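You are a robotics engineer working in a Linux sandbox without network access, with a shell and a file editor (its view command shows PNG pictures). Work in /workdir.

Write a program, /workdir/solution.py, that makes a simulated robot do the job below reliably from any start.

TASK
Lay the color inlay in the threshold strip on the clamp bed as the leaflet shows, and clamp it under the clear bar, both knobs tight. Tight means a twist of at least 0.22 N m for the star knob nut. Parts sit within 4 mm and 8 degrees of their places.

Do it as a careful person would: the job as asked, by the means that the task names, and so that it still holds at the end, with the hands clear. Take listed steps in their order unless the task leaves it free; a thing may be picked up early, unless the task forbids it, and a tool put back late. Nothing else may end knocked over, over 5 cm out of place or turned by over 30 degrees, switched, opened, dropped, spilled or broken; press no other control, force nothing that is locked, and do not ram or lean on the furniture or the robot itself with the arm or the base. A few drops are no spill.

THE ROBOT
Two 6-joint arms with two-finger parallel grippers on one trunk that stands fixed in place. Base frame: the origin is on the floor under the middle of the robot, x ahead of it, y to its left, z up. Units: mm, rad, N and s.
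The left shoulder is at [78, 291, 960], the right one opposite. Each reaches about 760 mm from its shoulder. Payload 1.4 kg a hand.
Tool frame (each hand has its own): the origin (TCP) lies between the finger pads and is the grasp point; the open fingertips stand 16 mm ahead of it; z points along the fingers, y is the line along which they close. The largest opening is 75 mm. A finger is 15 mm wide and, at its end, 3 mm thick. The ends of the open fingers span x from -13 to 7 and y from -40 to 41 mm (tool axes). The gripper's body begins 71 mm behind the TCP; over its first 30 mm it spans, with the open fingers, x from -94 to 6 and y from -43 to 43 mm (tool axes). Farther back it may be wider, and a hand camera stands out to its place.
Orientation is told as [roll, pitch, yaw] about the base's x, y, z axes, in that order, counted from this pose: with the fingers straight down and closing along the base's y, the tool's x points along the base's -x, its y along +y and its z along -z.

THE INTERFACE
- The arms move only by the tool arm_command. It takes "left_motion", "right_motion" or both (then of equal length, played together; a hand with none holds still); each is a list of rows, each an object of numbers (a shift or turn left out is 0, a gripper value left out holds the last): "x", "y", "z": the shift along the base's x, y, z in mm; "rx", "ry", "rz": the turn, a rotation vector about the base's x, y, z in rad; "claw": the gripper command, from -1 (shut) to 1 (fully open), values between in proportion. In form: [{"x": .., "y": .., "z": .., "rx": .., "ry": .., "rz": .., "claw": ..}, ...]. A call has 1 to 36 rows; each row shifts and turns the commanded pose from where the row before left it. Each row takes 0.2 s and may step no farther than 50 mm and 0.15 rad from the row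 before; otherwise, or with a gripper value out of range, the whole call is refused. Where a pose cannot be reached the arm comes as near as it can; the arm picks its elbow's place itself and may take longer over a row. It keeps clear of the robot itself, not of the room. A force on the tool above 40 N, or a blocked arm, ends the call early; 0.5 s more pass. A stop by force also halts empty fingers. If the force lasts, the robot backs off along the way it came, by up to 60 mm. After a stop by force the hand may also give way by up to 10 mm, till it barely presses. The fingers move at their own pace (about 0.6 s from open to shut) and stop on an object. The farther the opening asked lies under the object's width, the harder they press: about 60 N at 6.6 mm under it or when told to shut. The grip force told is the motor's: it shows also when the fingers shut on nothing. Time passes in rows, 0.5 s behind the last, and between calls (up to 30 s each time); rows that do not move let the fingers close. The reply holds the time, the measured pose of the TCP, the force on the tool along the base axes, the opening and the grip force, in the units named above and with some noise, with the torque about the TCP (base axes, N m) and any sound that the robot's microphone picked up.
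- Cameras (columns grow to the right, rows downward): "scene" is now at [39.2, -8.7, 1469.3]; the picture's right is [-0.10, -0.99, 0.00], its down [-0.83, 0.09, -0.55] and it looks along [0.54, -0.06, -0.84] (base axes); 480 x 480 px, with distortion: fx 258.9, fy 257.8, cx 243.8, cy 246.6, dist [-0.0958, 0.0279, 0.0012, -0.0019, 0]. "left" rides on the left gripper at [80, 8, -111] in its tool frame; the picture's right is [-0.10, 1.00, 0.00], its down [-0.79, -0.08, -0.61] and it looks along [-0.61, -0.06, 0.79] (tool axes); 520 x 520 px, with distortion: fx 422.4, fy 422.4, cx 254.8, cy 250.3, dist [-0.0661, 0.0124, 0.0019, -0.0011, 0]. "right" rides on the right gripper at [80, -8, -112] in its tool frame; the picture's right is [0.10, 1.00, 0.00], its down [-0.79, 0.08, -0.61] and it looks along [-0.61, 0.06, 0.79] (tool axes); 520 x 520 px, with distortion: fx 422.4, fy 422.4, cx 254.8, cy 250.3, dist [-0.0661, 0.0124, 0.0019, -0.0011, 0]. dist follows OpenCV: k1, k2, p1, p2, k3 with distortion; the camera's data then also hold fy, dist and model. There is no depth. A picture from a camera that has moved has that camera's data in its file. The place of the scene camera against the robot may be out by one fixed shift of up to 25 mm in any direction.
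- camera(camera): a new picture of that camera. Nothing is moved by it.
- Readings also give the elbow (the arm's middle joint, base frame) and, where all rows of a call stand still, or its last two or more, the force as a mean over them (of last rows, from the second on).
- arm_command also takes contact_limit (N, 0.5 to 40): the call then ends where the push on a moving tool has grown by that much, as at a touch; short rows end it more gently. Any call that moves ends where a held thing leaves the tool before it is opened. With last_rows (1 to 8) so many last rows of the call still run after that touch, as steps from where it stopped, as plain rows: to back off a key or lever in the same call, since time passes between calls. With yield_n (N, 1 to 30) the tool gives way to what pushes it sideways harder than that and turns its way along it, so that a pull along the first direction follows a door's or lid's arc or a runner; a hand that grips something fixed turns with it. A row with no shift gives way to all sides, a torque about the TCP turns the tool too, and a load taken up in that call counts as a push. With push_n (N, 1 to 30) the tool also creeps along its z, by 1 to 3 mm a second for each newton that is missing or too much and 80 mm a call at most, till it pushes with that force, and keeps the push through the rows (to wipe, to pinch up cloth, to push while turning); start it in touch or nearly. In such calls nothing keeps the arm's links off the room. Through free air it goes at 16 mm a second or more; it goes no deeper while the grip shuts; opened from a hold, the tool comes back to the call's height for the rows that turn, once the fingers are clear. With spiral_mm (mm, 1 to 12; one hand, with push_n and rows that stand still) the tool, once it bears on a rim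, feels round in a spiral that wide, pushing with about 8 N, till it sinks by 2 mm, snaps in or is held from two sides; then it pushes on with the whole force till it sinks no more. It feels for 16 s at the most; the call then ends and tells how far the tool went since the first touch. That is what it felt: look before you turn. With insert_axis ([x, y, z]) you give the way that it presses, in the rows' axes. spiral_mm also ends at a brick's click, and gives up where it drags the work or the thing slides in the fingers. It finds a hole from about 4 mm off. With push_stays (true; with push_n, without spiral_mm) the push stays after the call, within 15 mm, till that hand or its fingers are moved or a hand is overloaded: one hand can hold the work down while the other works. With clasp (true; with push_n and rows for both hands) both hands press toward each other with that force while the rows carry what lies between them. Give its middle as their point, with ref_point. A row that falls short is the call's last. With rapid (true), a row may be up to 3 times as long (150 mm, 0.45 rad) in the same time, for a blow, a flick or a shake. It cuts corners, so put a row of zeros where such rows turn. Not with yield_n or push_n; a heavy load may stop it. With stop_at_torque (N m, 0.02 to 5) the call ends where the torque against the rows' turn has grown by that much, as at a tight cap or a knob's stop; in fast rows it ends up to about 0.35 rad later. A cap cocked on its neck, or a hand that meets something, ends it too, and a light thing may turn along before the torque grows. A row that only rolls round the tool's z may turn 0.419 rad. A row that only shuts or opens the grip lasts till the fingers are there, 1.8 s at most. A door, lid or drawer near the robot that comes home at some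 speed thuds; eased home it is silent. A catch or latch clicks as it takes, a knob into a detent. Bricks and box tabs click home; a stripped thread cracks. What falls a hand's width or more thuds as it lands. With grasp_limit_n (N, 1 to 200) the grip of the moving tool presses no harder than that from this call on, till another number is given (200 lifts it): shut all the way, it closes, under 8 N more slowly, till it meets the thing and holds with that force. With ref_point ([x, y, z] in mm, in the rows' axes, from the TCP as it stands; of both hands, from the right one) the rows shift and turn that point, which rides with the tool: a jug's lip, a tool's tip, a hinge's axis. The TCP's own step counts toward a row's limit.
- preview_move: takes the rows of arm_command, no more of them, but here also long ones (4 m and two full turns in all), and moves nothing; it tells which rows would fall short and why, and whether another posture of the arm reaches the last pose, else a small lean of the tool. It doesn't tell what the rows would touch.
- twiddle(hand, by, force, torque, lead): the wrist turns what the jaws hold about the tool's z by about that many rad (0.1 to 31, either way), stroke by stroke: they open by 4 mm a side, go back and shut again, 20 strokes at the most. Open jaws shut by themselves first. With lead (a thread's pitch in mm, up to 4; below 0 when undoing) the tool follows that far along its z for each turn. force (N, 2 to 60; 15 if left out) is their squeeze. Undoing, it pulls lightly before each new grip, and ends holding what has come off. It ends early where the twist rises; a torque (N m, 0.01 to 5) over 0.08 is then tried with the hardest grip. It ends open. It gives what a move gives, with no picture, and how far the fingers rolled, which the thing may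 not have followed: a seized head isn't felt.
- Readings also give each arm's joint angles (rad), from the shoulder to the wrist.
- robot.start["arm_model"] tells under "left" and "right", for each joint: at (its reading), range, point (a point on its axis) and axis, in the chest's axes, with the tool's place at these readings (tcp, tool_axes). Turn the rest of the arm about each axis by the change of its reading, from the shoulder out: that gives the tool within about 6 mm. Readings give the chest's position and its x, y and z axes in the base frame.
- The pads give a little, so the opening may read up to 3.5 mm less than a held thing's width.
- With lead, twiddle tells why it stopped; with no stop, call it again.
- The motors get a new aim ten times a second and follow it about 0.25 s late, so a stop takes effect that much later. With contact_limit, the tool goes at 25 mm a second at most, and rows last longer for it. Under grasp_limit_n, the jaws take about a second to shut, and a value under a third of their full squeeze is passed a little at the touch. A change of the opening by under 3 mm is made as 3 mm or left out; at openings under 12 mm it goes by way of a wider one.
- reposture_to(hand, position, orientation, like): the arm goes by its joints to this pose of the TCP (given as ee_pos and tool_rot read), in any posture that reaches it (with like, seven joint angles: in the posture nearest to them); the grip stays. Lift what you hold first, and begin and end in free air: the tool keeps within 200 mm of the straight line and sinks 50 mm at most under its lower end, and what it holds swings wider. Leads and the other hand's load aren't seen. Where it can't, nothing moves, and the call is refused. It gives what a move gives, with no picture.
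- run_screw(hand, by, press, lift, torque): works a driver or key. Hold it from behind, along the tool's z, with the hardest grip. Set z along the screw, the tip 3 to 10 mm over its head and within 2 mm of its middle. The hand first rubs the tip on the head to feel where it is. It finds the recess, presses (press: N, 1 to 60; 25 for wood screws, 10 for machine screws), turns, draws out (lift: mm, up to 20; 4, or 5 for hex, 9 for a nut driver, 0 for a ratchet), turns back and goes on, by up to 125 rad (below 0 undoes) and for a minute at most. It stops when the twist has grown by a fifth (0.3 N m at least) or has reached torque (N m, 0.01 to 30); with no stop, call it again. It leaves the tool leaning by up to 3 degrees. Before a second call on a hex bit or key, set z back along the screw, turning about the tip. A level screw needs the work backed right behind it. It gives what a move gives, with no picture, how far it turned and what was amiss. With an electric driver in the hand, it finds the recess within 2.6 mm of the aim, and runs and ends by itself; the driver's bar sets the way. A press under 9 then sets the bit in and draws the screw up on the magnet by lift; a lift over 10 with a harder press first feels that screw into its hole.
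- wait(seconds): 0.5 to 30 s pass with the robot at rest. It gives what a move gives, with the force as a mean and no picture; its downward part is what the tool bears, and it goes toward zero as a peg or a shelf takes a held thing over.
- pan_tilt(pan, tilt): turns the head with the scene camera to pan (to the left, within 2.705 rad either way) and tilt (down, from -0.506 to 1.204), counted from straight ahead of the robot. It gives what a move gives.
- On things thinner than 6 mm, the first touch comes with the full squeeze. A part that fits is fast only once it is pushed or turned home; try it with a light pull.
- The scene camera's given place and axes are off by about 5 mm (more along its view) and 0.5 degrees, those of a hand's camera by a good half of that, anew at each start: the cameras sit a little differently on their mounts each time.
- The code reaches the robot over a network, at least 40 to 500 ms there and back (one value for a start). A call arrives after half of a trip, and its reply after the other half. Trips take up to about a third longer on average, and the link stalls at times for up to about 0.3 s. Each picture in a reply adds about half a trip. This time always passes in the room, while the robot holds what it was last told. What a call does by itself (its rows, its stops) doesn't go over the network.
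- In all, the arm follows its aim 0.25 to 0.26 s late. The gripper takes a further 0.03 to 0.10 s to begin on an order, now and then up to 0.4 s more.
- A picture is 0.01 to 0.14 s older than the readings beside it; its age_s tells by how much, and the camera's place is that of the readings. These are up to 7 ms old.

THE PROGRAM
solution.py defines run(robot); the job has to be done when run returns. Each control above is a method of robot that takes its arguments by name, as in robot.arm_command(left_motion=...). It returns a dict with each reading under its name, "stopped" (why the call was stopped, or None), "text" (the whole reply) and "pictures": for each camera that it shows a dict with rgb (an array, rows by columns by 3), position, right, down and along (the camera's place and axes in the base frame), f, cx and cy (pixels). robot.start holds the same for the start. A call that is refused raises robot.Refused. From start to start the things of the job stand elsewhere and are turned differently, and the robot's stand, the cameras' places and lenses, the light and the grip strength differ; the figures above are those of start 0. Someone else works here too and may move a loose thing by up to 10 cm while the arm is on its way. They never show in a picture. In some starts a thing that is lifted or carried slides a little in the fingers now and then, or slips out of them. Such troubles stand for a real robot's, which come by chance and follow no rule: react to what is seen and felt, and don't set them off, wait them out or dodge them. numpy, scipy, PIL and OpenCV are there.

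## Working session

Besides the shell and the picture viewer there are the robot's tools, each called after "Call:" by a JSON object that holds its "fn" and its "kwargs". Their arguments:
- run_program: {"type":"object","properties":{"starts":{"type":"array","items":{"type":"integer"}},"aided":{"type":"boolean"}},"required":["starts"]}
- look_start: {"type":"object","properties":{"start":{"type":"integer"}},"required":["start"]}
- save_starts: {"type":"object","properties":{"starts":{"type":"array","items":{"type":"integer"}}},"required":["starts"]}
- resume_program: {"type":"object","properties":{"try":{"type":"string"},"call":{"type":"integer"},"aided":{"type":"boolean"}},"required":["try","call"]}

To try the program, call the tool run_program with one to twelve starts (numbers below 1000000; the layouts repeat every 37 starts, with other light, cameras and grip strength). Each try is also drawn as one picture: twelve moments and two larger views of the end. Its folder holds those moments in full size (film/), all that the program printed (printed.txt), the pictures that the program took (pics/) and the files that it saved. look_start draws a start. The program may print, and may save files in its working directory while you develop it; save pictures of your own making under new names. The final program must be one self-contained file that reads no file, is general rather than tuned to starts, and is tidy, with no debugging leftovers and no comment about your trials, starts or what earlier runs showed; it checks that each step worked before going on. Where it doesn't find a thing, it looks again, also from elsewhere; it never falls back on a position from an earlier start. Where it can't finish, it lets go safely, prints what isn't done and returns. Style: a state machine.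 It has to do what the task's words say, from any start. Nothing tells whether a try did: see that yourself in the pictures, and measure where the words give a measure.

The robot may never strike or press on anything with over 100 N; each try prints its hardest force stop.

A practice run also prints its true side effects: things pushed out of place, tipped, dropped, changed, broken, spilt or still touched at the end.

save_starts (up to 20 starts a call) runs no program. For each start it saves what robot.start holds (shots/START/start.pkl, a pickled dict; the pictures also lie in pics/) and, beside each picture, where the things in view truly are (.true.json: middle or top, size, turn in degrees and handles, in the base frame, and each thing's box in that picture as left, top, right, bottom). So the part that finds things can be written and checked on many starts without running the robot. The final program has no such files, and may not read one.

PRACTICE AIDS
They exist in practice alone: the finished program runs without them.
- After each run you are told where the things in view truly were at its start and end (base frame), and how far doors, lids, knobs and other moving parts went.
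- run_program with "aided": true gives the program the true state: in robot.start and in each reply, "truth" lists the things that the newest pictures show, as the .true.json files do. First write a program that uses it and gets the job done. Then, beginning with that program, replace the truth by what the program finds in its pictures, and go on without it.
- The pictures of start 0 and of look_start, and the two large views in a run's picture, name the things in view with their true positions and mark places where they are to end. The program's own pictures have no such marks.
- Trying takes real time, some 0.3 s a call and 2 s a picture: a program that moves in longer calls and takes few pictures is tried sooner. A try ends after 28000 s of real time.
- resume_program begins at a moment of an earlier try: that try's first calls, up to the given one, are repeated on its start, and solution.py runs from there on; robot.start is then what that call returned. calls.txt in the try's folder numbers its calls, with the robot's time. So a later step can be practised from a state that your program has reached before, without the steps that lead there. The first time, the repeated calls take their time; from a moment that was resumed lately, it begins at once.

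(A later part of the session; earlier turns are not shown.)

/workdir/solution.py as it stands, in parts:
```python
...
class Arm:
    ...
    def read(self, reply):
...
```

```bash
cd /workdir && ls bak && mkdir -p bak/07 && cp src/*.py bak/07/ && cat dev/build.sh && cat dev/x_drop.py && wc -l src/*.py solution.py && python3 -c "import ast;ast.parse(open('solution.py').read())" && tail -5 solution.py
```

```text
01
02
03
04
05
06
#!/bin/bash
# usage: build.sh final | build.sh [extra files]
cd /workdir
if [ "$1" = final ]; then cat src/*.py | grep -v '#dbg$' > solution.py; else cat src/*.py dev/debug.py "$@" > solution.py; fi
python3 -c "compile(open('solution.py').read(),'s','exec')" && wc -l solution.py
python3 dev/lint.py

# practice only: lets some things fall on purpose over the bed, to exercise the recovery
_SPARED=[[290, 268, 974], [248, 480, 974], [226, 501, 1026], [253, 304, 974], [312, 241, 1006], [332, 211, 974]]
_lay=Job.lay
def _dropping(self):
    if not hasattr(self,"rng"):
        p=np.array(self.robot.start["left_ee_pos"]); self.rng=np.random.default_rng(int(abs(p*[7,11,13]).sum()*10)+SEED)
        self.drops=set() if np.linalg.norm(p-_SPARED,axis=1).min()<12 else {STEPS[k] for k in self.rng.choice([1,2,3,4,5,6,7,8,9,10],3,replace=False)}|({STEPS[12+self.rng.integers(2)]} if self.rng.random()<0.4 else set())
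        log("DROPS",[(s.kind.name,s.place) for s in self.drops])
    if self.step not in self.drops: return _lay(self)
    self.drops.discard(self.step); arm,r=self.arm,self.rng
    goal=self.planner.laying(arm,arm.in_hand[None])[1][0]
    d=(r.uniform(-35,25)*r.random(), -np.sign(goal[1,3])*r.uniform(-8,45)*r.random(), r.uniform(16,42))
    self.bench.travel(arm,self.worker.hand_at(arm,shifted(goal,(d[0],d[1],0)),45))
    arm.move(self.worker.hand_at(arm,shifted(goal,(d[0],d[1],0)),d[2]))
    self.bench.carry(arm)
    arm.set_opening(arm.opening+8); arm.move(shifted(arm.tool,15*UP)); arm.set_opening(0,14)
    log("DROPPED",self.step.kind.name,np.array(d),arm.opening)
    raise Stopped("dropped on purpose")
Job.lay=_dropping
SEED=0
_find=Job.find
def _found(self):
    s=_find(self)
    if self.setbacks[self.step] and "truth" in self.robot.start:
        r=self.robot.camera(camera="scene"); base=inverse(self.bench.arms[0].model.base)[:3,3]
        n={"knob":"star","bar":"clear","strip":"grooved"}.get(self.thing.kind.name,self.thing.kind.colour)
        log("  TRUTH",self.thing.middle,np.degrees(heading(self.thing.T)),np.degrees(tilt(self.thing.T)),[(np.round(t["centre"]-base).tolist(),t["yaw"],t["tilt"]) for t in r.get("truth",[]) if t["name"].startswith(n)])
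    return s
Job.find=_found
    15 src/00_head.py
   179 src/10_geom.py
   330 src/20_arm.py
   123 src/30_view.py
   172 src/40_things.py
   126 src/50_fit.py
   334 src/55_find.py
   393 src/60_bench.py
   217 src/70_plan.py
   421 src/80_work.py
   182 src/82_clasp.py
   104 src/85_screw.py
   216 src/90_job.py
  2916 solution.py
  5728 total
        r=self.robot.camera(camera="scene"); base=inverse(self.bench.arms[0].model.base)[:3,3]
        n={"knob":"star","bar":"clear","strip":"grooved"}.get(self.thing.kind.name,self.thing.kind.colour)
        log("  TRUTH",self.thing.middle,np.degrees(heading(self.thing.T)),np.degrees(tilt(self.thing.T)),[(np.round(t["centre"]-base).tolist(),t["yaw"],t["tilt"]) for t in r.get("truth",[]) if t["name"].startswith(n)])
    return s
Job.find=_found
```

```bash
cd /workdir && dev/build.sh dev/x_drop.py
```

```text
2916 solution.py
unknown attribute model __dict__ 2872
unknown attribute lag __dict__ 2872
unknown attribute model __dict__ 2863
unknown attribute lag __dict__ 2863
```

Call:
{"fn": "run_program", "kwargs": {"starts": [18,16,3,11,15,19,37,41,45,50,42,44], "aided": true}}

```text
start 18: the program ran to its end; ended at 2303 s after 1070 calls; force stops 0; side effects: none; picture: runs/040_start18/film.png
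truly, at the start (base frame, mm): grooved threshold strip middle [299.0, 105.0, 758.0], turned -86.0 degrees; blue inlay piece middle [323.0, 453.0, 758.0], turned -41.0 degrees; blue inlay piece middle [622.0, -116.0, 746.0], turned 180.0 degrees; brown inlay piece middle [421.0, -349.0, 746.0], turned 169.0 degrees; brown inlay piece middle [316.0, -368.0, 746.0], turned -30.0 degrees; green inlay piece middle [533.0, -266.0, 758.0], turned -69.0 degrees; green inlay piece middle [407.0, 310.0, 758.0], turned -85.0 degrees; pink inlay piece middle [407.0, 375.0, 758.0], turned -90.0 degrees; pink inlay piece middle [307.0, 322.0, 758.0], turned -152.0 degrees; black inlay piece middle [493.0, -163.0, 758.0], turned -20.0 degrees; clear pressure bar middle [634.0, 78.0, 754.0], turned -74.0 degrees; star knob nut middle [477.0, 366.0, 763.0], turned -1.0 degrees; star knob nut middle [328.0, -301.0, 763.0], turned 162.0 degrees; inlay clamp bed middle [467.0, 80.0, 782.0], turned -90.0 degrees; inlay parts board middle [447.0, 80.0, 746.0], turned -90.0 degrees; folded crew t-shirt middle [471.0, -709.0, 769.0], turned -89.0 degrees
truly, at the end (base frame, mm): grooved threshold strip middle [466.0, 81.0, 778.0], turned -90.0 degrees; blue inlay piece middle [466.0, 67.0, 787.0], turned -90.0 degrees; blue inlay piece middle [466.0, 93.0, 787.0], turned -91.0 degrees; brown inlay piece middle [466.0, 119.0, 787.0], turned 90.0 degrees; brown inlay piece middle [466.0, 43.0, 787.0], turned -90.0 degrees; green inlay piece middle [466.0, 20.0, 787.0], turned -90.0 degrees; green inlay piece middle [466.0, 142.0, 787.0], turned 90.0 degrees; pink inlay piece middle [465.0, -4.0, 787.0], turned 90.0 degrees; pink inlay piece middle [466.0, 166.0, 787.0], turned 90.0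 degrees; black inlay piece middle [467.0, 186.0, 787.0], turned 90.0 degrees; black inlay piece middle [465.0, -24.0, 787.0], turned -90.0 degrees; clear pressure bar middle [467.0, 80.0, 799.0], turned -90.0 degrees; star knob nut middle [467.0, 232.0, 817.0], turned -176.0 degrees; star knob nut middle [466.0, -72.0, 817.0], turned -78.0 degrees; folded crew t-shirt middle [471.0, -709.0, 769.0], turned -89.0 degrees; folded crew t-shirt middle [488.0, -704.0, 749.0], turned -91.0 degrees
The inlay is laid and clamped.

start 16: the program ran to its end; ended at 2859 s after 1236 calls; force stops 0; side effects: none; picture: runs/040_start16/film.png
truly, at the start (base frame, mm): grooved threshold strip middle [430.0, -68.0, 758.0], turned 110.0 degrees; blue inlay piece middle [650.0, 255.0, 758.0], turned 48.0 degrees; blue inlay piece middle [441.0, -413.0, 758.0], turned -71.0 degrees; brown inlay piece middle [649.0, -359.0, 758.0], turned -116.0 degrees; brown inlay piece middle [473.0, -527.0, 746.0], turned 9.0 degrees; green inlay piece middle [575.0, -384.0, 758.0], turned -66.0 degrees; green inlay piece middle [649.0, 183.0, 758.0], turned 103.0 degrees; pink inlay piece middle [580.0, 343.0, 746.0], turned -71.0 degrees; pink inlay piece middle [499.0, 213.0, 758.0], turned -53.0 degrees; black inlay piece middle [551.0, 282.0, 758.0], turned 101.0 degrees; black inlay piece middle [499.0, -361.0, 758.0], turned 59.0 degrees; clear pressure bar middle [667.0, -70.0, 758.0], turned -90.0 degrees; star knob nut middle [402.0, 287.0, 763.0], turned 53.0 degrees; star knob nut middle [536.0, -452.0, 763.0], turned 135.0 degrees
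truly, at the end (base frame, mm): grooved threshold strip middle [567.0, -70.0, 778.0], turned -90.0 degrees; blue inlay piece middle [567.0, -58.0, 787.0], turned -90.0 degrees; blue inlay piece middle [567.0, -83.0, 787.0], turned 90.0 degrees; brown inlay piece middle [567.0, -32.0, 787.0], turned 90.0 degrees; brown inlay piece middle [567.0, -107.0, 787.0], turned -90.0 degrees; green inlay piece middle [567.0, -131.0, 787.0], turned -90.0 degrees; green inlay piece middle [567.0, -8.0, 787.0], turned 90.0 degrees; pink inlay piece middle [567.0, -155.0, 787.0], turned -90.0 degrees; pink inlay piece middle [566.0, 15.0, 787.0], turned 90.0 degrees; black inlay piece middle [567.0, 36.0, 787.0], turned 90.0 degrees; black inlay piece middle [567.0, -175.0, 787.0], turned -90.0 degrees; clear pressure bar middle [568.0, -70.0, 799.0], turned -90.0 degrees; star knob nut middle [567.0, 82.0, 817.0], turned -24.0 degrees; star knob nut middle [567.0, -222.0, 817.0], turned 56.0 degrees
The inlay is laid and clamped.

start 3: the program ran to its end; ended at 2237 s after 950 calls; force stops 0; side effects: none; picture: runs/040_start3/film.png
truly, at the start (base frame, mm): grooved threshold strip middle [412.0, 17.0, 758.0], turned -84.0 degrees; blue inlay piece middle [410.0, 364.0, 758.0], turned 11.0 degrees; blue inlay piece middle [355.0, -270.0, 758.0], turned 155.0 degrees; brown inlay piece middle [663.0, -234.0, 754.0], turned 70.0 degrees; brown inlay piece middle [521.0, -328.0, 758.0], turned 164.0 degrees; green inlay piece middle [603.0, -234.0, 758.0], turned -179.0 degrees; green inlay piece middle [518.0, 287.0, 758.0], turned -10.0 degrees; pink inlay piece middle [360.0, 221.0, 758.0], turned -121.0 degrees; pink inlay piece middle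 [593.0, 329.0, 758.0], turned -125.0 degrees; black inlay piece middle [483.0, 369.0, 758.0], turned -24.0 degrees; black inlay piece middle [453.0, -382.0, 758.0], turned 48.0 degrees; clear pressure bar middle [617.0, -20.0, 758.0], turned -90.0 degrees; star knob nut middle [447.0, 211.0, 763.0], turned 169.0 degrees; star knob nut middle [587.0, -305.0, 763.0], turned -172.0 degrees
truly, at the end (base frame, mm): grooved threshold strip middle [517.0, -19.0, 778.0], turned -90.0 degrees; blue inlay piece middle [518.0, -31.0, 787.0], turned -90.0 degrees; blue inlay piece middle [518.0, -6.0, 787.0], turned 90.0 degrees; brown inlay piece middle [517.0, 19.0, 787.0], turned 90.0 degrees; brown inlay piece middle [517.0, -56.0, 787.0], turned -90.0 degrees; green inlay piece middle [518.0, -79.0, 787.0], turned -90.0 degrees; green inlay piece middle [517.0, 43.0, 787.0], turned 90.0 degrees; pink inlay piece middle [517.0, 66.0, 787.0], turned -90.0 degrees; pink inlay piece middle [518.0, -103.0, 787.0], turned 90.0 degrees; black inlay piece middle [518.0, 87.0, 787.0], turned 90.0 degrees; black inlay piece middle [518.0, -124.0, 787.0], turned -90.0 degrees; clear pressure bar middle [518.0, -20.0, 799.0], turned 90.0 degrees; star knob nut middle [517.0, 133.0, 817.0], turned 81.0 degrees; star knob nut middle [516.0, -171.0, 817.0], turned 26.0 degrees
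The inlay is laid and clamped.

start 11: the program ran to its end; ended at 2069 s after 943 calls; force stops 0; side effects: none; picture: runs/040_start11/film.png
truly, at the start (base frame, mm): grooved threshold strip middle [395.0, 93.0, 758.0], turned 76.0 degrees; blue inlay piece middle [398.0, 320.0, 758.0], turned -31.0 degrees; blue inlay piece middle [603.0, -121.0, 758.0], turned 154.0 degrees; brown inlay piece middle [452.0, -124.0, 758.0], turned 92.0 degrees; brown inlay piece middle [448.0, -294.0, 758.0], turned 149.0 degrees; green inlay piece middle [375.0, -122.0, 758.0], turned -111.0 degrees; green inlay piece middle [354.0, 384.0, 758.0], turned -24.0 degrees; pink inlay piece middle [608.0, 408.0, 758.0], turned -98.0 degrees; pink inlay piece middle [355.0, 442.0, 758.0], turned -90.0 degrees; black inlay piece middle [433.0, 434.0, 758.0], turned 170.0 degrees; black inlay piece middle [382.0, -180.0, 758.0], turned 35.0 degrees; clear pressure bar middle [613.0, 189.0, 758.0], turned 85.0 degrees; star knob nut middle [522.0, 387.0, 763.0], turned -45.0 degrees; star knob nut middle [627.0, -204.0, 763.0], turned 13.0 degrees; inlay parts board middle [497.0, 80.0, 746.0], turned -90.0 degrees; inlay clamp bed middle [517.0, 80.0, 782.0], turned -90.0 degrees
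truly, at the end (base frame, mm): grooved threshold strip middle [517.0, 81.0, 778.0], turned 90.0 degrees; blue inlay piece middle [517.0, 94.0, 787.0], turned 89.0 degrees; blue inlay piece middle [517.0, 68.0, 787.0], turned -90.0 degrees; brown inlay piece middle [517.0, 118.0, 787.0], turned 90.0 degrees; brown inlay piece middle [518.0, 43.0, 787.0], turned -91.0 degrees; green inlay piece middle [518.0, 19.0, 787.0], turned -90.0 degrees; green inlay piece middle [517.0, 142.0, 787.0], turned 90.0 degrees; pink inlay piece middle [517.0, 165.0, 787.0], turned 90.0 degrees; pink inlay piece middle [518.0, -4.0, 787.0], turned 90.0 degrees; black inlay piece middle [518.0, 186.0, 787.0], turned 90.0 degrees; black inlay piece middle [517.0, -25.0, 787.0], turned -90.0 degrees; clear pressure bar middle [518.0, 81.0, 799.0], turned 90.0 degrees; star knob nut middle [518.0, 232.0, 817.0], turned 176.0 degrees; star knob nut middle [517.0, -72.0, 817.0], turned -163.0 degrees; folded crew t-shirt middle [521.0, -709.0, 769.0], turned -89.0 degrees; folded crew t-shirt middle [538.0, -704.0, 749.0], turned -91.0 degrees
The inlay is laid and clamped.

start 15: the program ran to its end; ended at 2118 s after 947 calls; force stops 0; side effects: none; picture: runs/040_start15/film.png
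truly, at the start (base frame, mm): grooved threshold strip middle [381.0, 64.0, 758.0], turned 86.0 degrees; blue inlay piece middle [393.0, 304.0, 758.0], turned -63.0 degrees; blue inlay piece middle [494.0, -334.0, 758.0], turned -52.0 degrees; brown inlay piece middle [649.0, -193.0, 758.0], turned 57.0 degrees; brown inlay piece middle [329.0, -208.0, 752.0], turned 43.0 degrees; green inlay piece middle [584.0, -277.0, 758.0], turned -137.0 degrees; green inlay piece middle [360.0, 384.0, 758.0], turned -24.0 degrees; pink inlay piece middle [387.0, 448.0, 752.0], turned 10.0 degrees; pink inlay piece middle [524.0, 412.0, 758.0], turned -25.0 degrees; black inlay piece middle [479.0, 325.0, 758.0], turned 145.0 degrees; black inlay piece middle [411.0, -376.0, 756.0], turned 61.0 degrees; clear pressure bar middle [617.0, 30.0, 758.0], turned -90.0 degrees; star knob nut middle [549.0, 343.0, 763.0], turned -76.0 degrees; star knob nut middle [411.0, -192.0, 763.0], turned -71.0 degrees; inlay clamp bed middle [517.0, 30.0, 782.0], turned -90.0 degrees; inlay parts board middle [497.0, 30.0, 746.0], turned -90.0 degrees
truly, at the end (base frame, mm): grooved threshold strip middle [517.0, 30.0, 778.0], turned -90.0 degrees; blue inlay piece middle [517.0, 42.0, 787.0], turned -90.0 degrees; blue inlay piece middle [516.0, 17.0, 787.0], turned 90.0 degrees; brown inlay piece middle [517.0, 68.0, 787.0], turned 90.0 degrees; brown inlay piece middle [517.0, -8.0, 787.0], turned -91.0 degrees; green inlay piece middle [517.0, -31.0, 787.0], turned -90.0 degrees; green inlay piece middle [517.0, 91.0, 787.0], turned 90.0 degrees; pink inlay piece middle [516.0, -55.0, 787.0], turned -90.0 degrees; pink inlay piece middle [517.0, 115.0, 787.0], turned -90.0 degrees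; black inlay piece middle [518.0, 135.0, 787.0], turned 90.0 degrees; black inlay piece middle [516.0, -76.0, 787.0], turned -90.0 degrees; clear pressure bar middle [517.0, 30.0, 799.0], turned 90.0 degrees; star knob nut middle [517.0, 182.0, 817.0], turned 96.0 degrees; star knob nut middle [516.0, -122.0, 817.0], turned 179.0 degrees; folded crew t-shirt middle [521.0, -759.0, 769.0], turned -89.0 degrees
The inlay is laid and clamped.

start 19: the program ran to its end; ended at 2141 s after 1029 calls; force stops 0; side effects: none; picture: runs/040_start19/film.png
truly, at the start (base frame, mm): grooved threshold strip middle [402.0, -70.0, 758.0], turned -90.0 degrees; blue inlay piece middle [564.0, 248.0, 758.0], turned -106.0 degrees; blue inlay piece middle [423.0, -359.0, 758.0], turned -37.0 degrees; brown inlay piece middle [518.0, -330.0, 758.0], turned 89.0 degrees; brown inlay piece middle [411.0, -270.0, 758.0], turned -45.0 degrees; green inlay piece middle [326.0, -365.0, 750.0], turned -9.0 degrees; green inlay piece middle [403.0, 342.0, 746.0], turned -65.0 degrees; pink inlay piece middle [451.0, 284.0, 758.0], turned 132.0 degrees; pink inlay piece middle [525.0, 315.0, 758.0], turned 98.0 degrees; black inlay piece middle [610.0, 158.0, 758.0], turned -178.0 degrees; black inlay piece middle [348.0, -463.0, 758.0], turned 108.0 degrees; clear pressure bar middle [645.0, -87.0, 758.0], turned 89.0 degrees; star knob nut middle [446.0, 183.0, 763.0], turned 171.0 degrees; star knob nut middle [467.0, -418.0, 763.0], turned -170.0 degrees; inlay clamp bed middle [517.0, -70.0, 782.0], turned -90.0 degrees; inlay parts board middle [497.0, -70.0, 746.0], turned -90.0 degrees
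truly, at the end (base frame, mm): grooved threshold strip middle [516.0, -70.0, 778.0], turned 90.0 degrees; blue inlay piece middle [516.0, -58.0, 787.0], turned 90.0 degrees; blue inlay piece middle [517.0, -82.0, 787.0], turned -91.0 degrees; brown inlay piece middle [516.0, -107.0, 787.0], turned -90.0 degrees; brown inlay piece middle [516.0, -32.0, 787.0], turned 89.0 degrees; green inlay piece middle [516.0, -131.0, 787.0], turned -90.0 degrees; green inlay piece middle [516.0, -9.0, 787.0], turned 90.0 degrees; pink inlay piece middle [516.0, 15.0, 787.0], turned -90.0 degrees; pink inlay piece middle [516.0, -155.0, 787.0], turned -90.0 degrees; black inlay piece middle [517.0, 35.0, 787.0], turned 90.0 degrees; black inlay piece middle [516.0, -176.0, 787.0], turned -90.0 degrees; clear pressure bar middle [518.0, -70.0, 799.0], turned -90.0 degrees; star knob nut middle [517.0, 82.0, 817.0], turned -8.0 degrees; star knob nut middle [516.0, -222.0, 817.0], turned 145.0 degrees
The inlay is laid and clamped.

start 37: the program ran to its end; ended at 3438 s after 1447 calls; force stops 0; side effects: none; picture: runs/040_start37/film.png
truly, at the start (base frame, mm): grooved threshold strip middle [418.0, -133.0, 758.0], turned 84.0 degrees; blue inlay piece middle [563.0, 237.0, 758.0], turned 37.0 degrees; blue inlay piece middle [561.0, -391.0, 758.0], turned -163.0 degrees; brown inlay piece middle [637.0, -390.0, 758.0], turned -166.0 degrees; brown inlay piece middle [374.0, -341.0, 750.0], turned 48.0 degrees; green inlay piece middle [467.0, -441.0, 758.0], turned 116.0 degrees; green inlay piece middle [408.0, 228.0, 758.0], turned -170.0 degrees; pink inlay piece middle [644.0, 197.0, 758.0], turned -41.0 degrees; pink inlay piece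 middle [418.0, 326.0, 758.0], turned 1.0 degrees; black inlay piece middle [481.0, 302.0, 758.0], turned -128.0 degrees; black inlay piece middle [498.0, -344.0, 758.0], turned -97.0 degrees; clear pressure bar middle [721.0, -102.0, 755.0], turned 106.0 degrees; star knob nut middle [433.0, 172.0, 763.0], turned -160.0 degrees; star knob nut middle [601.0, -285.0, 763.0], turned -172.0 degrees; inlay parts board middle [547.0, -70.0, 746.0], turned -90.0 degrees; inlay clamp bed middle [567.0, -70.0, 782.0], turned -90.0 degrees
truly, at the end (base frame, mm): grooved threshold strip middle [568.0, -70.0, 778.0], turned 90.0 degrees; blue inlay piece middle [568.0, -58.0, 787.0], turned -91.0 degrees; blue inlay piece middle [568.0, -83.0, 787.0], turned 90.0 degrees; brown inlay piece middle [568.0, -108.0, 787.0], turned 90.0 degrees; brown inlay piece middle [569.0, -33.0, 787.0], turned 90.0 degrees; green inlay piece middle [568.0, -131.0, 787.0], turned -90.0 degrees; green inlay piece middle [569.0, -9.0, 787.0], turned 90.0 degrees; pink inlay piece middle [569.0, 14.0, 787.0], turned -90.0 degrees; pink inlay piece middle [568.0, -155.0, 787.0], turned 90.0 degrees; black inlay piece middle [569.0, 35.0, 787.0], turned 90.0 degrees; black inlay piece middle [568.0, -176.0, 787.0], turned -90.0 degrees; clear pressure bar middle [569.0, -69.0, 799.0], turned 90.0 degrees; star knob nut middle [568.0, 82.0, 817.0], turned 94.0 degrees; star knob nut middle [567.0, -222.0, 817.0], turned 56.0 degrees
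The inlay is laid and clamped.

start 41: the program ran to its end; ended at 2284 s after 1020 calls; force stops 0; side effects: none; picture: runs/040_start41/film.png
truly, at the start (base frame, mm): grooved threshold strip middle [258.0, -49.0, 758.0], turned 96.0 degrees; blue inlay piece middle [252.0, 296.0, 758.0], turned 8.0 degrees; blue inlay piece middle [358.0, -499.0, 746.0], turned -15.0 degrees; brown inlay piece middle [425.0, -305.0, 758.0], turned 155.0 degrees; brown inlay piece middle [503.0, -394.0, 758.0], turned 75.0 degrees; green inlay piece middle [263.0, -491.0, 750.0], turned 44.0 degrees; green inlay piece middle [442.0, 234.0, 758.0], turned -112.0 degrees; pink inlay piece middle [466.0, 305.0, 758.0], turned 112.0 degrees; pink inlay piece middle [327.0, 169.0, 758.0], turned -36.0 degrees; black inlay piece middle [386.0, 326.0, 758.0], turned -52.0 degrees; black inlay piece middle [322.0, -363.0, 758.0], turned 138.0 degrees; clear pressure bar middle [578.0, 71.0, 755.0], turned 72.0 degrees; star knob nut middle [412.0, 173.0, 763.0], turned -76.0 degrees; star knob nut middle [413.0, -391.0, 763.0], turned -113.0 degrees; inlay clamp bed middle [417.0, -70.0, 782.0], turned -90.0 degrees; inlay parts board middle [397.0, -70.0, 746.0], turned -90.0 degrees
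truly, at the end (base frame, mm): grooved threshold strip middle [417.0, -69.0, 778.0], turned 90.0 degrees; blue inlay piece middle [417.0, -56.0, 787.0], turned -90.0 degrees; blue inlay piece middle [417.0, -82.0, 787.0], turned -89.0 degrees; brown inlay piece middle [418.0, -31.0, 787.0], turned 90.0 degrees; brown inlay piece middle [417.0, -107.0, 787.0], turned -90.0 degrees; green inlay piece middle [417.0, -130.0, 787.0], turned -90.0 degrees; green inlay piece middle [417.0, -8.0, 787.0], turned 90.0 degrees; pink inlay piece middle [417.0, -154.0, 787.0], turned 90.0 degrees; pink inlay piece middle [418.0, 16.0, 787.0], turned -90.0 degrees; black inlay piece middle [418.0, 36.0, 787.0], turned 90.0 degrees; black inlay piece middle [417.0, -174.0, 787.0], turned -90.0 degrees; clear pressure bar middle [418.0, -69.0, 799.0], turned 90.0 degrees; star knob nut middle [417.0, 82.0, 817.0], turned 81.0 degrees; star knob nut middle [417.0, -222.0, 817.0], turned 70.0 degrees; towel middle [583.0, 455.0, 763.0], its own corners [[664.0, 477.0, 761.0], [506.0, 523.0, 745.0], [493.0, 442.0, 745.0], [663.0, 393.0, 779.0]], 23% lying open; towel tub middle [582.0, 458.0, 770.0], turned -90.0 degrees
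The inlay is laid and clamped.

start 45: the program ran to its end; ended at 2433 s after 1158 calls; force stops 0; side effects: none; picture: runs/040_start45/film.png
truly, at the start (base frame, mm): grooved threshold strip middle [352.0, -20.0, 758.0], turned -90.0 degrees; blue inlay piece middle [337.0, 210.0, 758.0], turned -80.0 degrees; blue inlay piece middle [576.0, -235.0, 758.0], turned -79.0 degrees; brown inlay piece middle [306.0, -367.0, 758.0], turned 86.0 degrees; brown inlay piece middle [464.0, -446.0, 746.0], turned 26.0 degrees; green inlay piece middle [285.0, -222.0, 755.0], turned 130.0 degrees; green inlay piece middle [434.0, 210.0, 758.0], turned -137.0 degrees; pink inlay piece middle [555.0, 213.0, 758.0], turned 21.0 degrees; pink inlay piece middle [325.0, 315.0, 758.0], turned 124.0 degrees; black inlay piece middle [351.0, 392.0, 753.0], turned 168.0 degrees; black inlay piece middle [322.0, -450.0, 746.0], turned 75.0 degrees; clear pressure bar middle [635.0, -136.0, 746.0], turned -91.0 degrees; star knob nut middle [478.0, 320.0, 763.0], turned 137.0 degrees; star knob nut middle [278.0, -295.0, 752.0], turned 136.0 degrees; inlay clamp bed middle [467.0, -20.0, 782.0], turned -90.0 degrees; inlay parts board middle [447.0, -20.0, 746.0], turned -90.0 degrees
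truly, at the end (base frame, mm): grooved threshold strip middle [467.0, -20.0, 778.0], turned -90.0 degrees; blue inlay piece middle [467.0, -8.0, 787.0], turned -91.0 degrees; blue inlay piece middle [467.0, -34.0, 787.0], turned 89.0 degrees; brown inlay piece middle [468.0, 18.0, 787.0], turned 90.0 degrees; brown inlay piece middle [467.0, -57.0, 787.0], turned -91.0 degrees; green inlay piece middle [467.0, -81.0, 787.0], turned -90.0 degrees; green inlay piece middle [467.0, 42.0, 787.0], turned 90.0 degrees; pink inlay piece middle [468.0, 65.0, 787.0], turned -90.0 degrees; pink inlay piece middle [467.0, -105.0, 787.0], turned 90.0 degrees; black inlay piece middle [468.0, 86.0, 787.0], turned 90.0 degrees; black inlay piece middle [467.0, -125.0, 787.0], turned -90.0 degrees; clear pressure bar middle [468.0, -20.0, 799.0], turned -90.0 degrees; star knob nut middle [468.0, 132.0, 817.0], turned 19.0 degrees; star knob nut middle [467.0, -172.0, 817.0], turned -125.0 degrees; folded crew t-shirt middle [471.0, -809.0, 769.0], turned -89.0 degrees
The inlay is laid and clamped.

start 50: the program ran to its end; ended at 2097 s after 1001 calls; force stops 0; side effects: none; picture: runs/040_start50/film.png
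truly, at the start (base frame, mm): grooved threshold strip middle [311.0, -104.0, 758.0], turned 89.0 degrees; blue inlay piece middle [406.0, 168.0, 758.0], turned -62.0 degrees; blue inlay piece middle [278.0, -499.0, 753.0], turned 113.0 degrees; brown inlay piece middle [573.0, -415.0, 758.0], turned 138.0 degrees; brown inlay piece middle [534.0, -353.0, 758.0], turned -100.0 degrees; green inlay piece middle [303.0, -361.0, 758.0], turned 134.0 degrees; green inlay piece middle [508.0, 288.0, 754.0], turned 93.0 degrees; pink inlay piece middle [493.0, 185.0, 758.0], turned -26.0 degrees; pink inlay piece middle [299.0, 250.0, 758.0], turned 106.0 degrees; black inlay piece middle [407.0, 104.0, 758.0], turned -173.0 degrees; black inlay piece middle [600.0, -328.0, 758.0], turned -47.0 degrees; clear pressure bar middle [597.0, -110.0, 758.0], turned -94.0 degrees; star knob nut middle [404.0, 253.0, 763.0], turned 124.0 degrees; star knob nut middle [330.0, -562.0, 751.0], turned -26.0 degrees; inlay clamp bed middle [467.0, -120.0, 782.0], turned -90.0 degrees; inlay parts board middle [447.0, -120.0, 746.0], turned -90.0 degrees
truly, at the end (base frame, mm): grooved threshold strip middle [467.0, -120.0, 778.0], turned 90.0 degrees; blue inlay piece middle [467.0, -107.0, 787.0], turned -90.0 degrees; blue inlay piece middle [467.0, -133.0, 787.0], turned 90.0 degrees; brown inlay piece middle [467.0, -158.0, 787.0], turned -90.0 degrees; brown inlay piece middle [467.0, -82.0, 787.0], turned 90.0 degrees; green inlay piece middle [467.0, -181.0, 787.0], turned -90.0 degrees; green inlay piece middle [466.0, -59.0, 787.0], turned 90.0 degrees; pink inlay piece middle [466.0, -35.0, 787.0], turned -90.0 degrees; pink inlay piece middle [467.0, -204.0, 787.0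], turned -90.0 degrees; black inlay piece middle [467.0, -15.0, 787.0], turned 90.0 degrees; black inlay piece middle [467.0, -225.0, 787.0], turned -90.0 degrees; clear pressure bar middle [468.0, -120.0, 799.0], turned -90.0 degrees; star knob nut middle [467.0, 33.0, 817.0], turned 169.0 degrees; star knob nut middle [467.0, -271.0, 817.0], turned 163.0 degrees
The inlay is laid and clamped.

start 42: the program ran to its end; ended at 2590 s after 1192 calls; force stops 0; side effects: none; picture: runs/040_start42/film.png
truly, at the start (base frame, mm): grooved threshold strip middle [338.0, 91.0, 757.0], turned 90.0 degrees; blue inlay piece middle [428.0, 342.0, 758.0], turned -26.0 degrees; blue inlay piece middle [574.0, -265.0, 758.0], turned -108.0 degrees; brown inlay piece middle [446.0, -298.0, 758.0], turned -145.0 degrees; brown inlay piece middle [509.0, -241.0, 758.0], turned -178.0 degrees; green inlay piece middle [381.0, -132.0, 758.0], turned 78.0 degrees; green inlay piece middle [609.0, 323.0, 758.0], turned 34.0 degrees; pink inlay piece middle [535.0, 474.0, 758.0], turned -86.0 degrees; pink inlay piece middle [471.0, 485.0, 756.0], turned -110.0 degrees; black inlay piece middle [510.0, 303.0, 758.0], turned 70.0 degrees; black inlay piece middle [330.0, -362.0, 746.0], turned 77.0 degrees; clear pressure bar middle [617.0, 80.0, 758.0], turned -90.0 degrees; star knob nut middle [544.0, 409.0, 763.0], turned 45.0 degrees; star knob nut middle [590.0, -197.0, 763.0], turned 148.0 degrees; folded crew t-shirt middle [521.0, -709.0, 769.0], turned -89.0 degrees
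truly, at the end (base frame, mm): grooved threshold strip middle [516.0, 81.0, 778.0], turned 90.0 degrees; blue inlay piece middle [516.0, 93.0, 787.0], turned -92.0 degrees; blue inlay piece middle [516.0, 67.0, 787.0], turned -90.0 degrees; brown inlay piece middle [516.0, 43.0, 787.0], turned -90.0 degrees; brown inlay piece middle [517.0, 119.0, 787.0], turned 90.0 degrees; green inlay piece middle [516.0, 19.0, 787.0], turned -90.0 degrees; green inlay piece middle [516.0, 142.0, 787.0], turned 90.0 degrees; pink inlay piece middle [517.0, 166.0, 787.0], turned -90.0 degrees; pink inlay piece middle [516.0, -4.0, 787.0], turned 90.0 degrees; black inlay piece middle [517.0, 186.0, 787.0], turned 90.0 degrees; black inlay piece middle [516.0, -25.0, 787.0], turned -90.0 degrees; clear pressure bar middle [517.0, 81.0, 799.0], turned -90.0 degrees; star knob nut middle [518.0, 232.0, 817.0], turned -40.0 degrees; star knob nut middle [515.0, -72.0, 817.0], turned 3.0 degrees; folded crew t-shirt middle [521.0, -709.0, 769.0], turned -89.0 degrees; folded crew t-shirt middle [538.0, -704.0, 749.0], turned -91.0 degrees
The inlay is laid and clamped.

start 44: the program ran to its end; ended at 1850 s after 822 calls; force stops 0; side effects: none; picture: runs/040_start44/film.png
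truly, at the start (base frame, mm): grooved threshold strip middle [402.0, -93.0, 758.0], turned -90.0 degrees; blue inlay piece middle [562.0, 280.0, 758.0], turned -82.0 degrees; blue inlay piece middle [580.0, -313.0, 758.0], turned -89.0 degrees; brown inlay piece middle [375.0, -295.0, 752.0], turned -105.0 degrees; brown inlay piece middle [545.0, -248.0, 758.0], turned 173.0 degrees; green inlay piece middle [403.0, -352.0, 758.0], turned 98.0 degrees; green inlay piece middle [472.0, 206.0, 758.0], turned 55.0 degrees; pink inlay piece middle [419.0, 371.0, 758.0], turned -177.0 degrees; pink inlay piece middle [472.0, 269.0, 758.0], turned 112.0 degrees; black inlay piece middle [567.0, 390.0, 753.0], turned -4.0 degrees; black inlay piece middle [649.0, -291.0, 758.0], turned -127.0 degrees; clear pressure bar middle [729.0, -85.0, 754.0], turned -77.0 degrees; star knob nut middle [617.0, 303.0, 763.0], turned -93.0 degrees; star knob nut middle [579.0, -389.0, 763.0], turned 59.0 degrees
truly, at the end (base frame, mm): grooved threshold strip middle [566.0, -19.0, 778.0], turned -90.0 degrees; blue inlay piece middle [566.0, -7.0, 787.0], turned 90.0 degrees; blue inlay piece middle [566.0, -32.0, 787.0], turned 90.0 degrees; brown inlay piece middle [566.0, -56.0, 787.0], turned -90.0 degrees; brown inlay piece middle [566.0, 19.0, 787.0], turned 90.0 degrees; green inlay piece middle [566.0, -80.0, 787.0], turned -90.0 degrees; green inlay piece middle [565.0, 42.0, 787.0], turned 90.0 degrees; pink inlay piece middle [566.0, -104.0, 787.0], turned -90.0 degrees; pink inlay piece middle [566.0, 66.0, 787.0], turned -90.0 degrees; black inlay piece middle [566.0, 86.0, 787.0], turned 90.0 degrees; black inlay piece middle [566.0, -124.0, 787.0], turned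 -90.0 degrees; clear pressure bar middle [812.0, -102.0, 746.0], turned -100.0 degrees; star knob nut middle [616.0, 303.0, 763.0], turned -93.0 degrees; star knob nut middle [577.0, -389.0, 763.0], turned 59.0 degrees
Not done: laying a bar, laying a knob, laying a knob, tightening the knobs (no finger reaches there).
```

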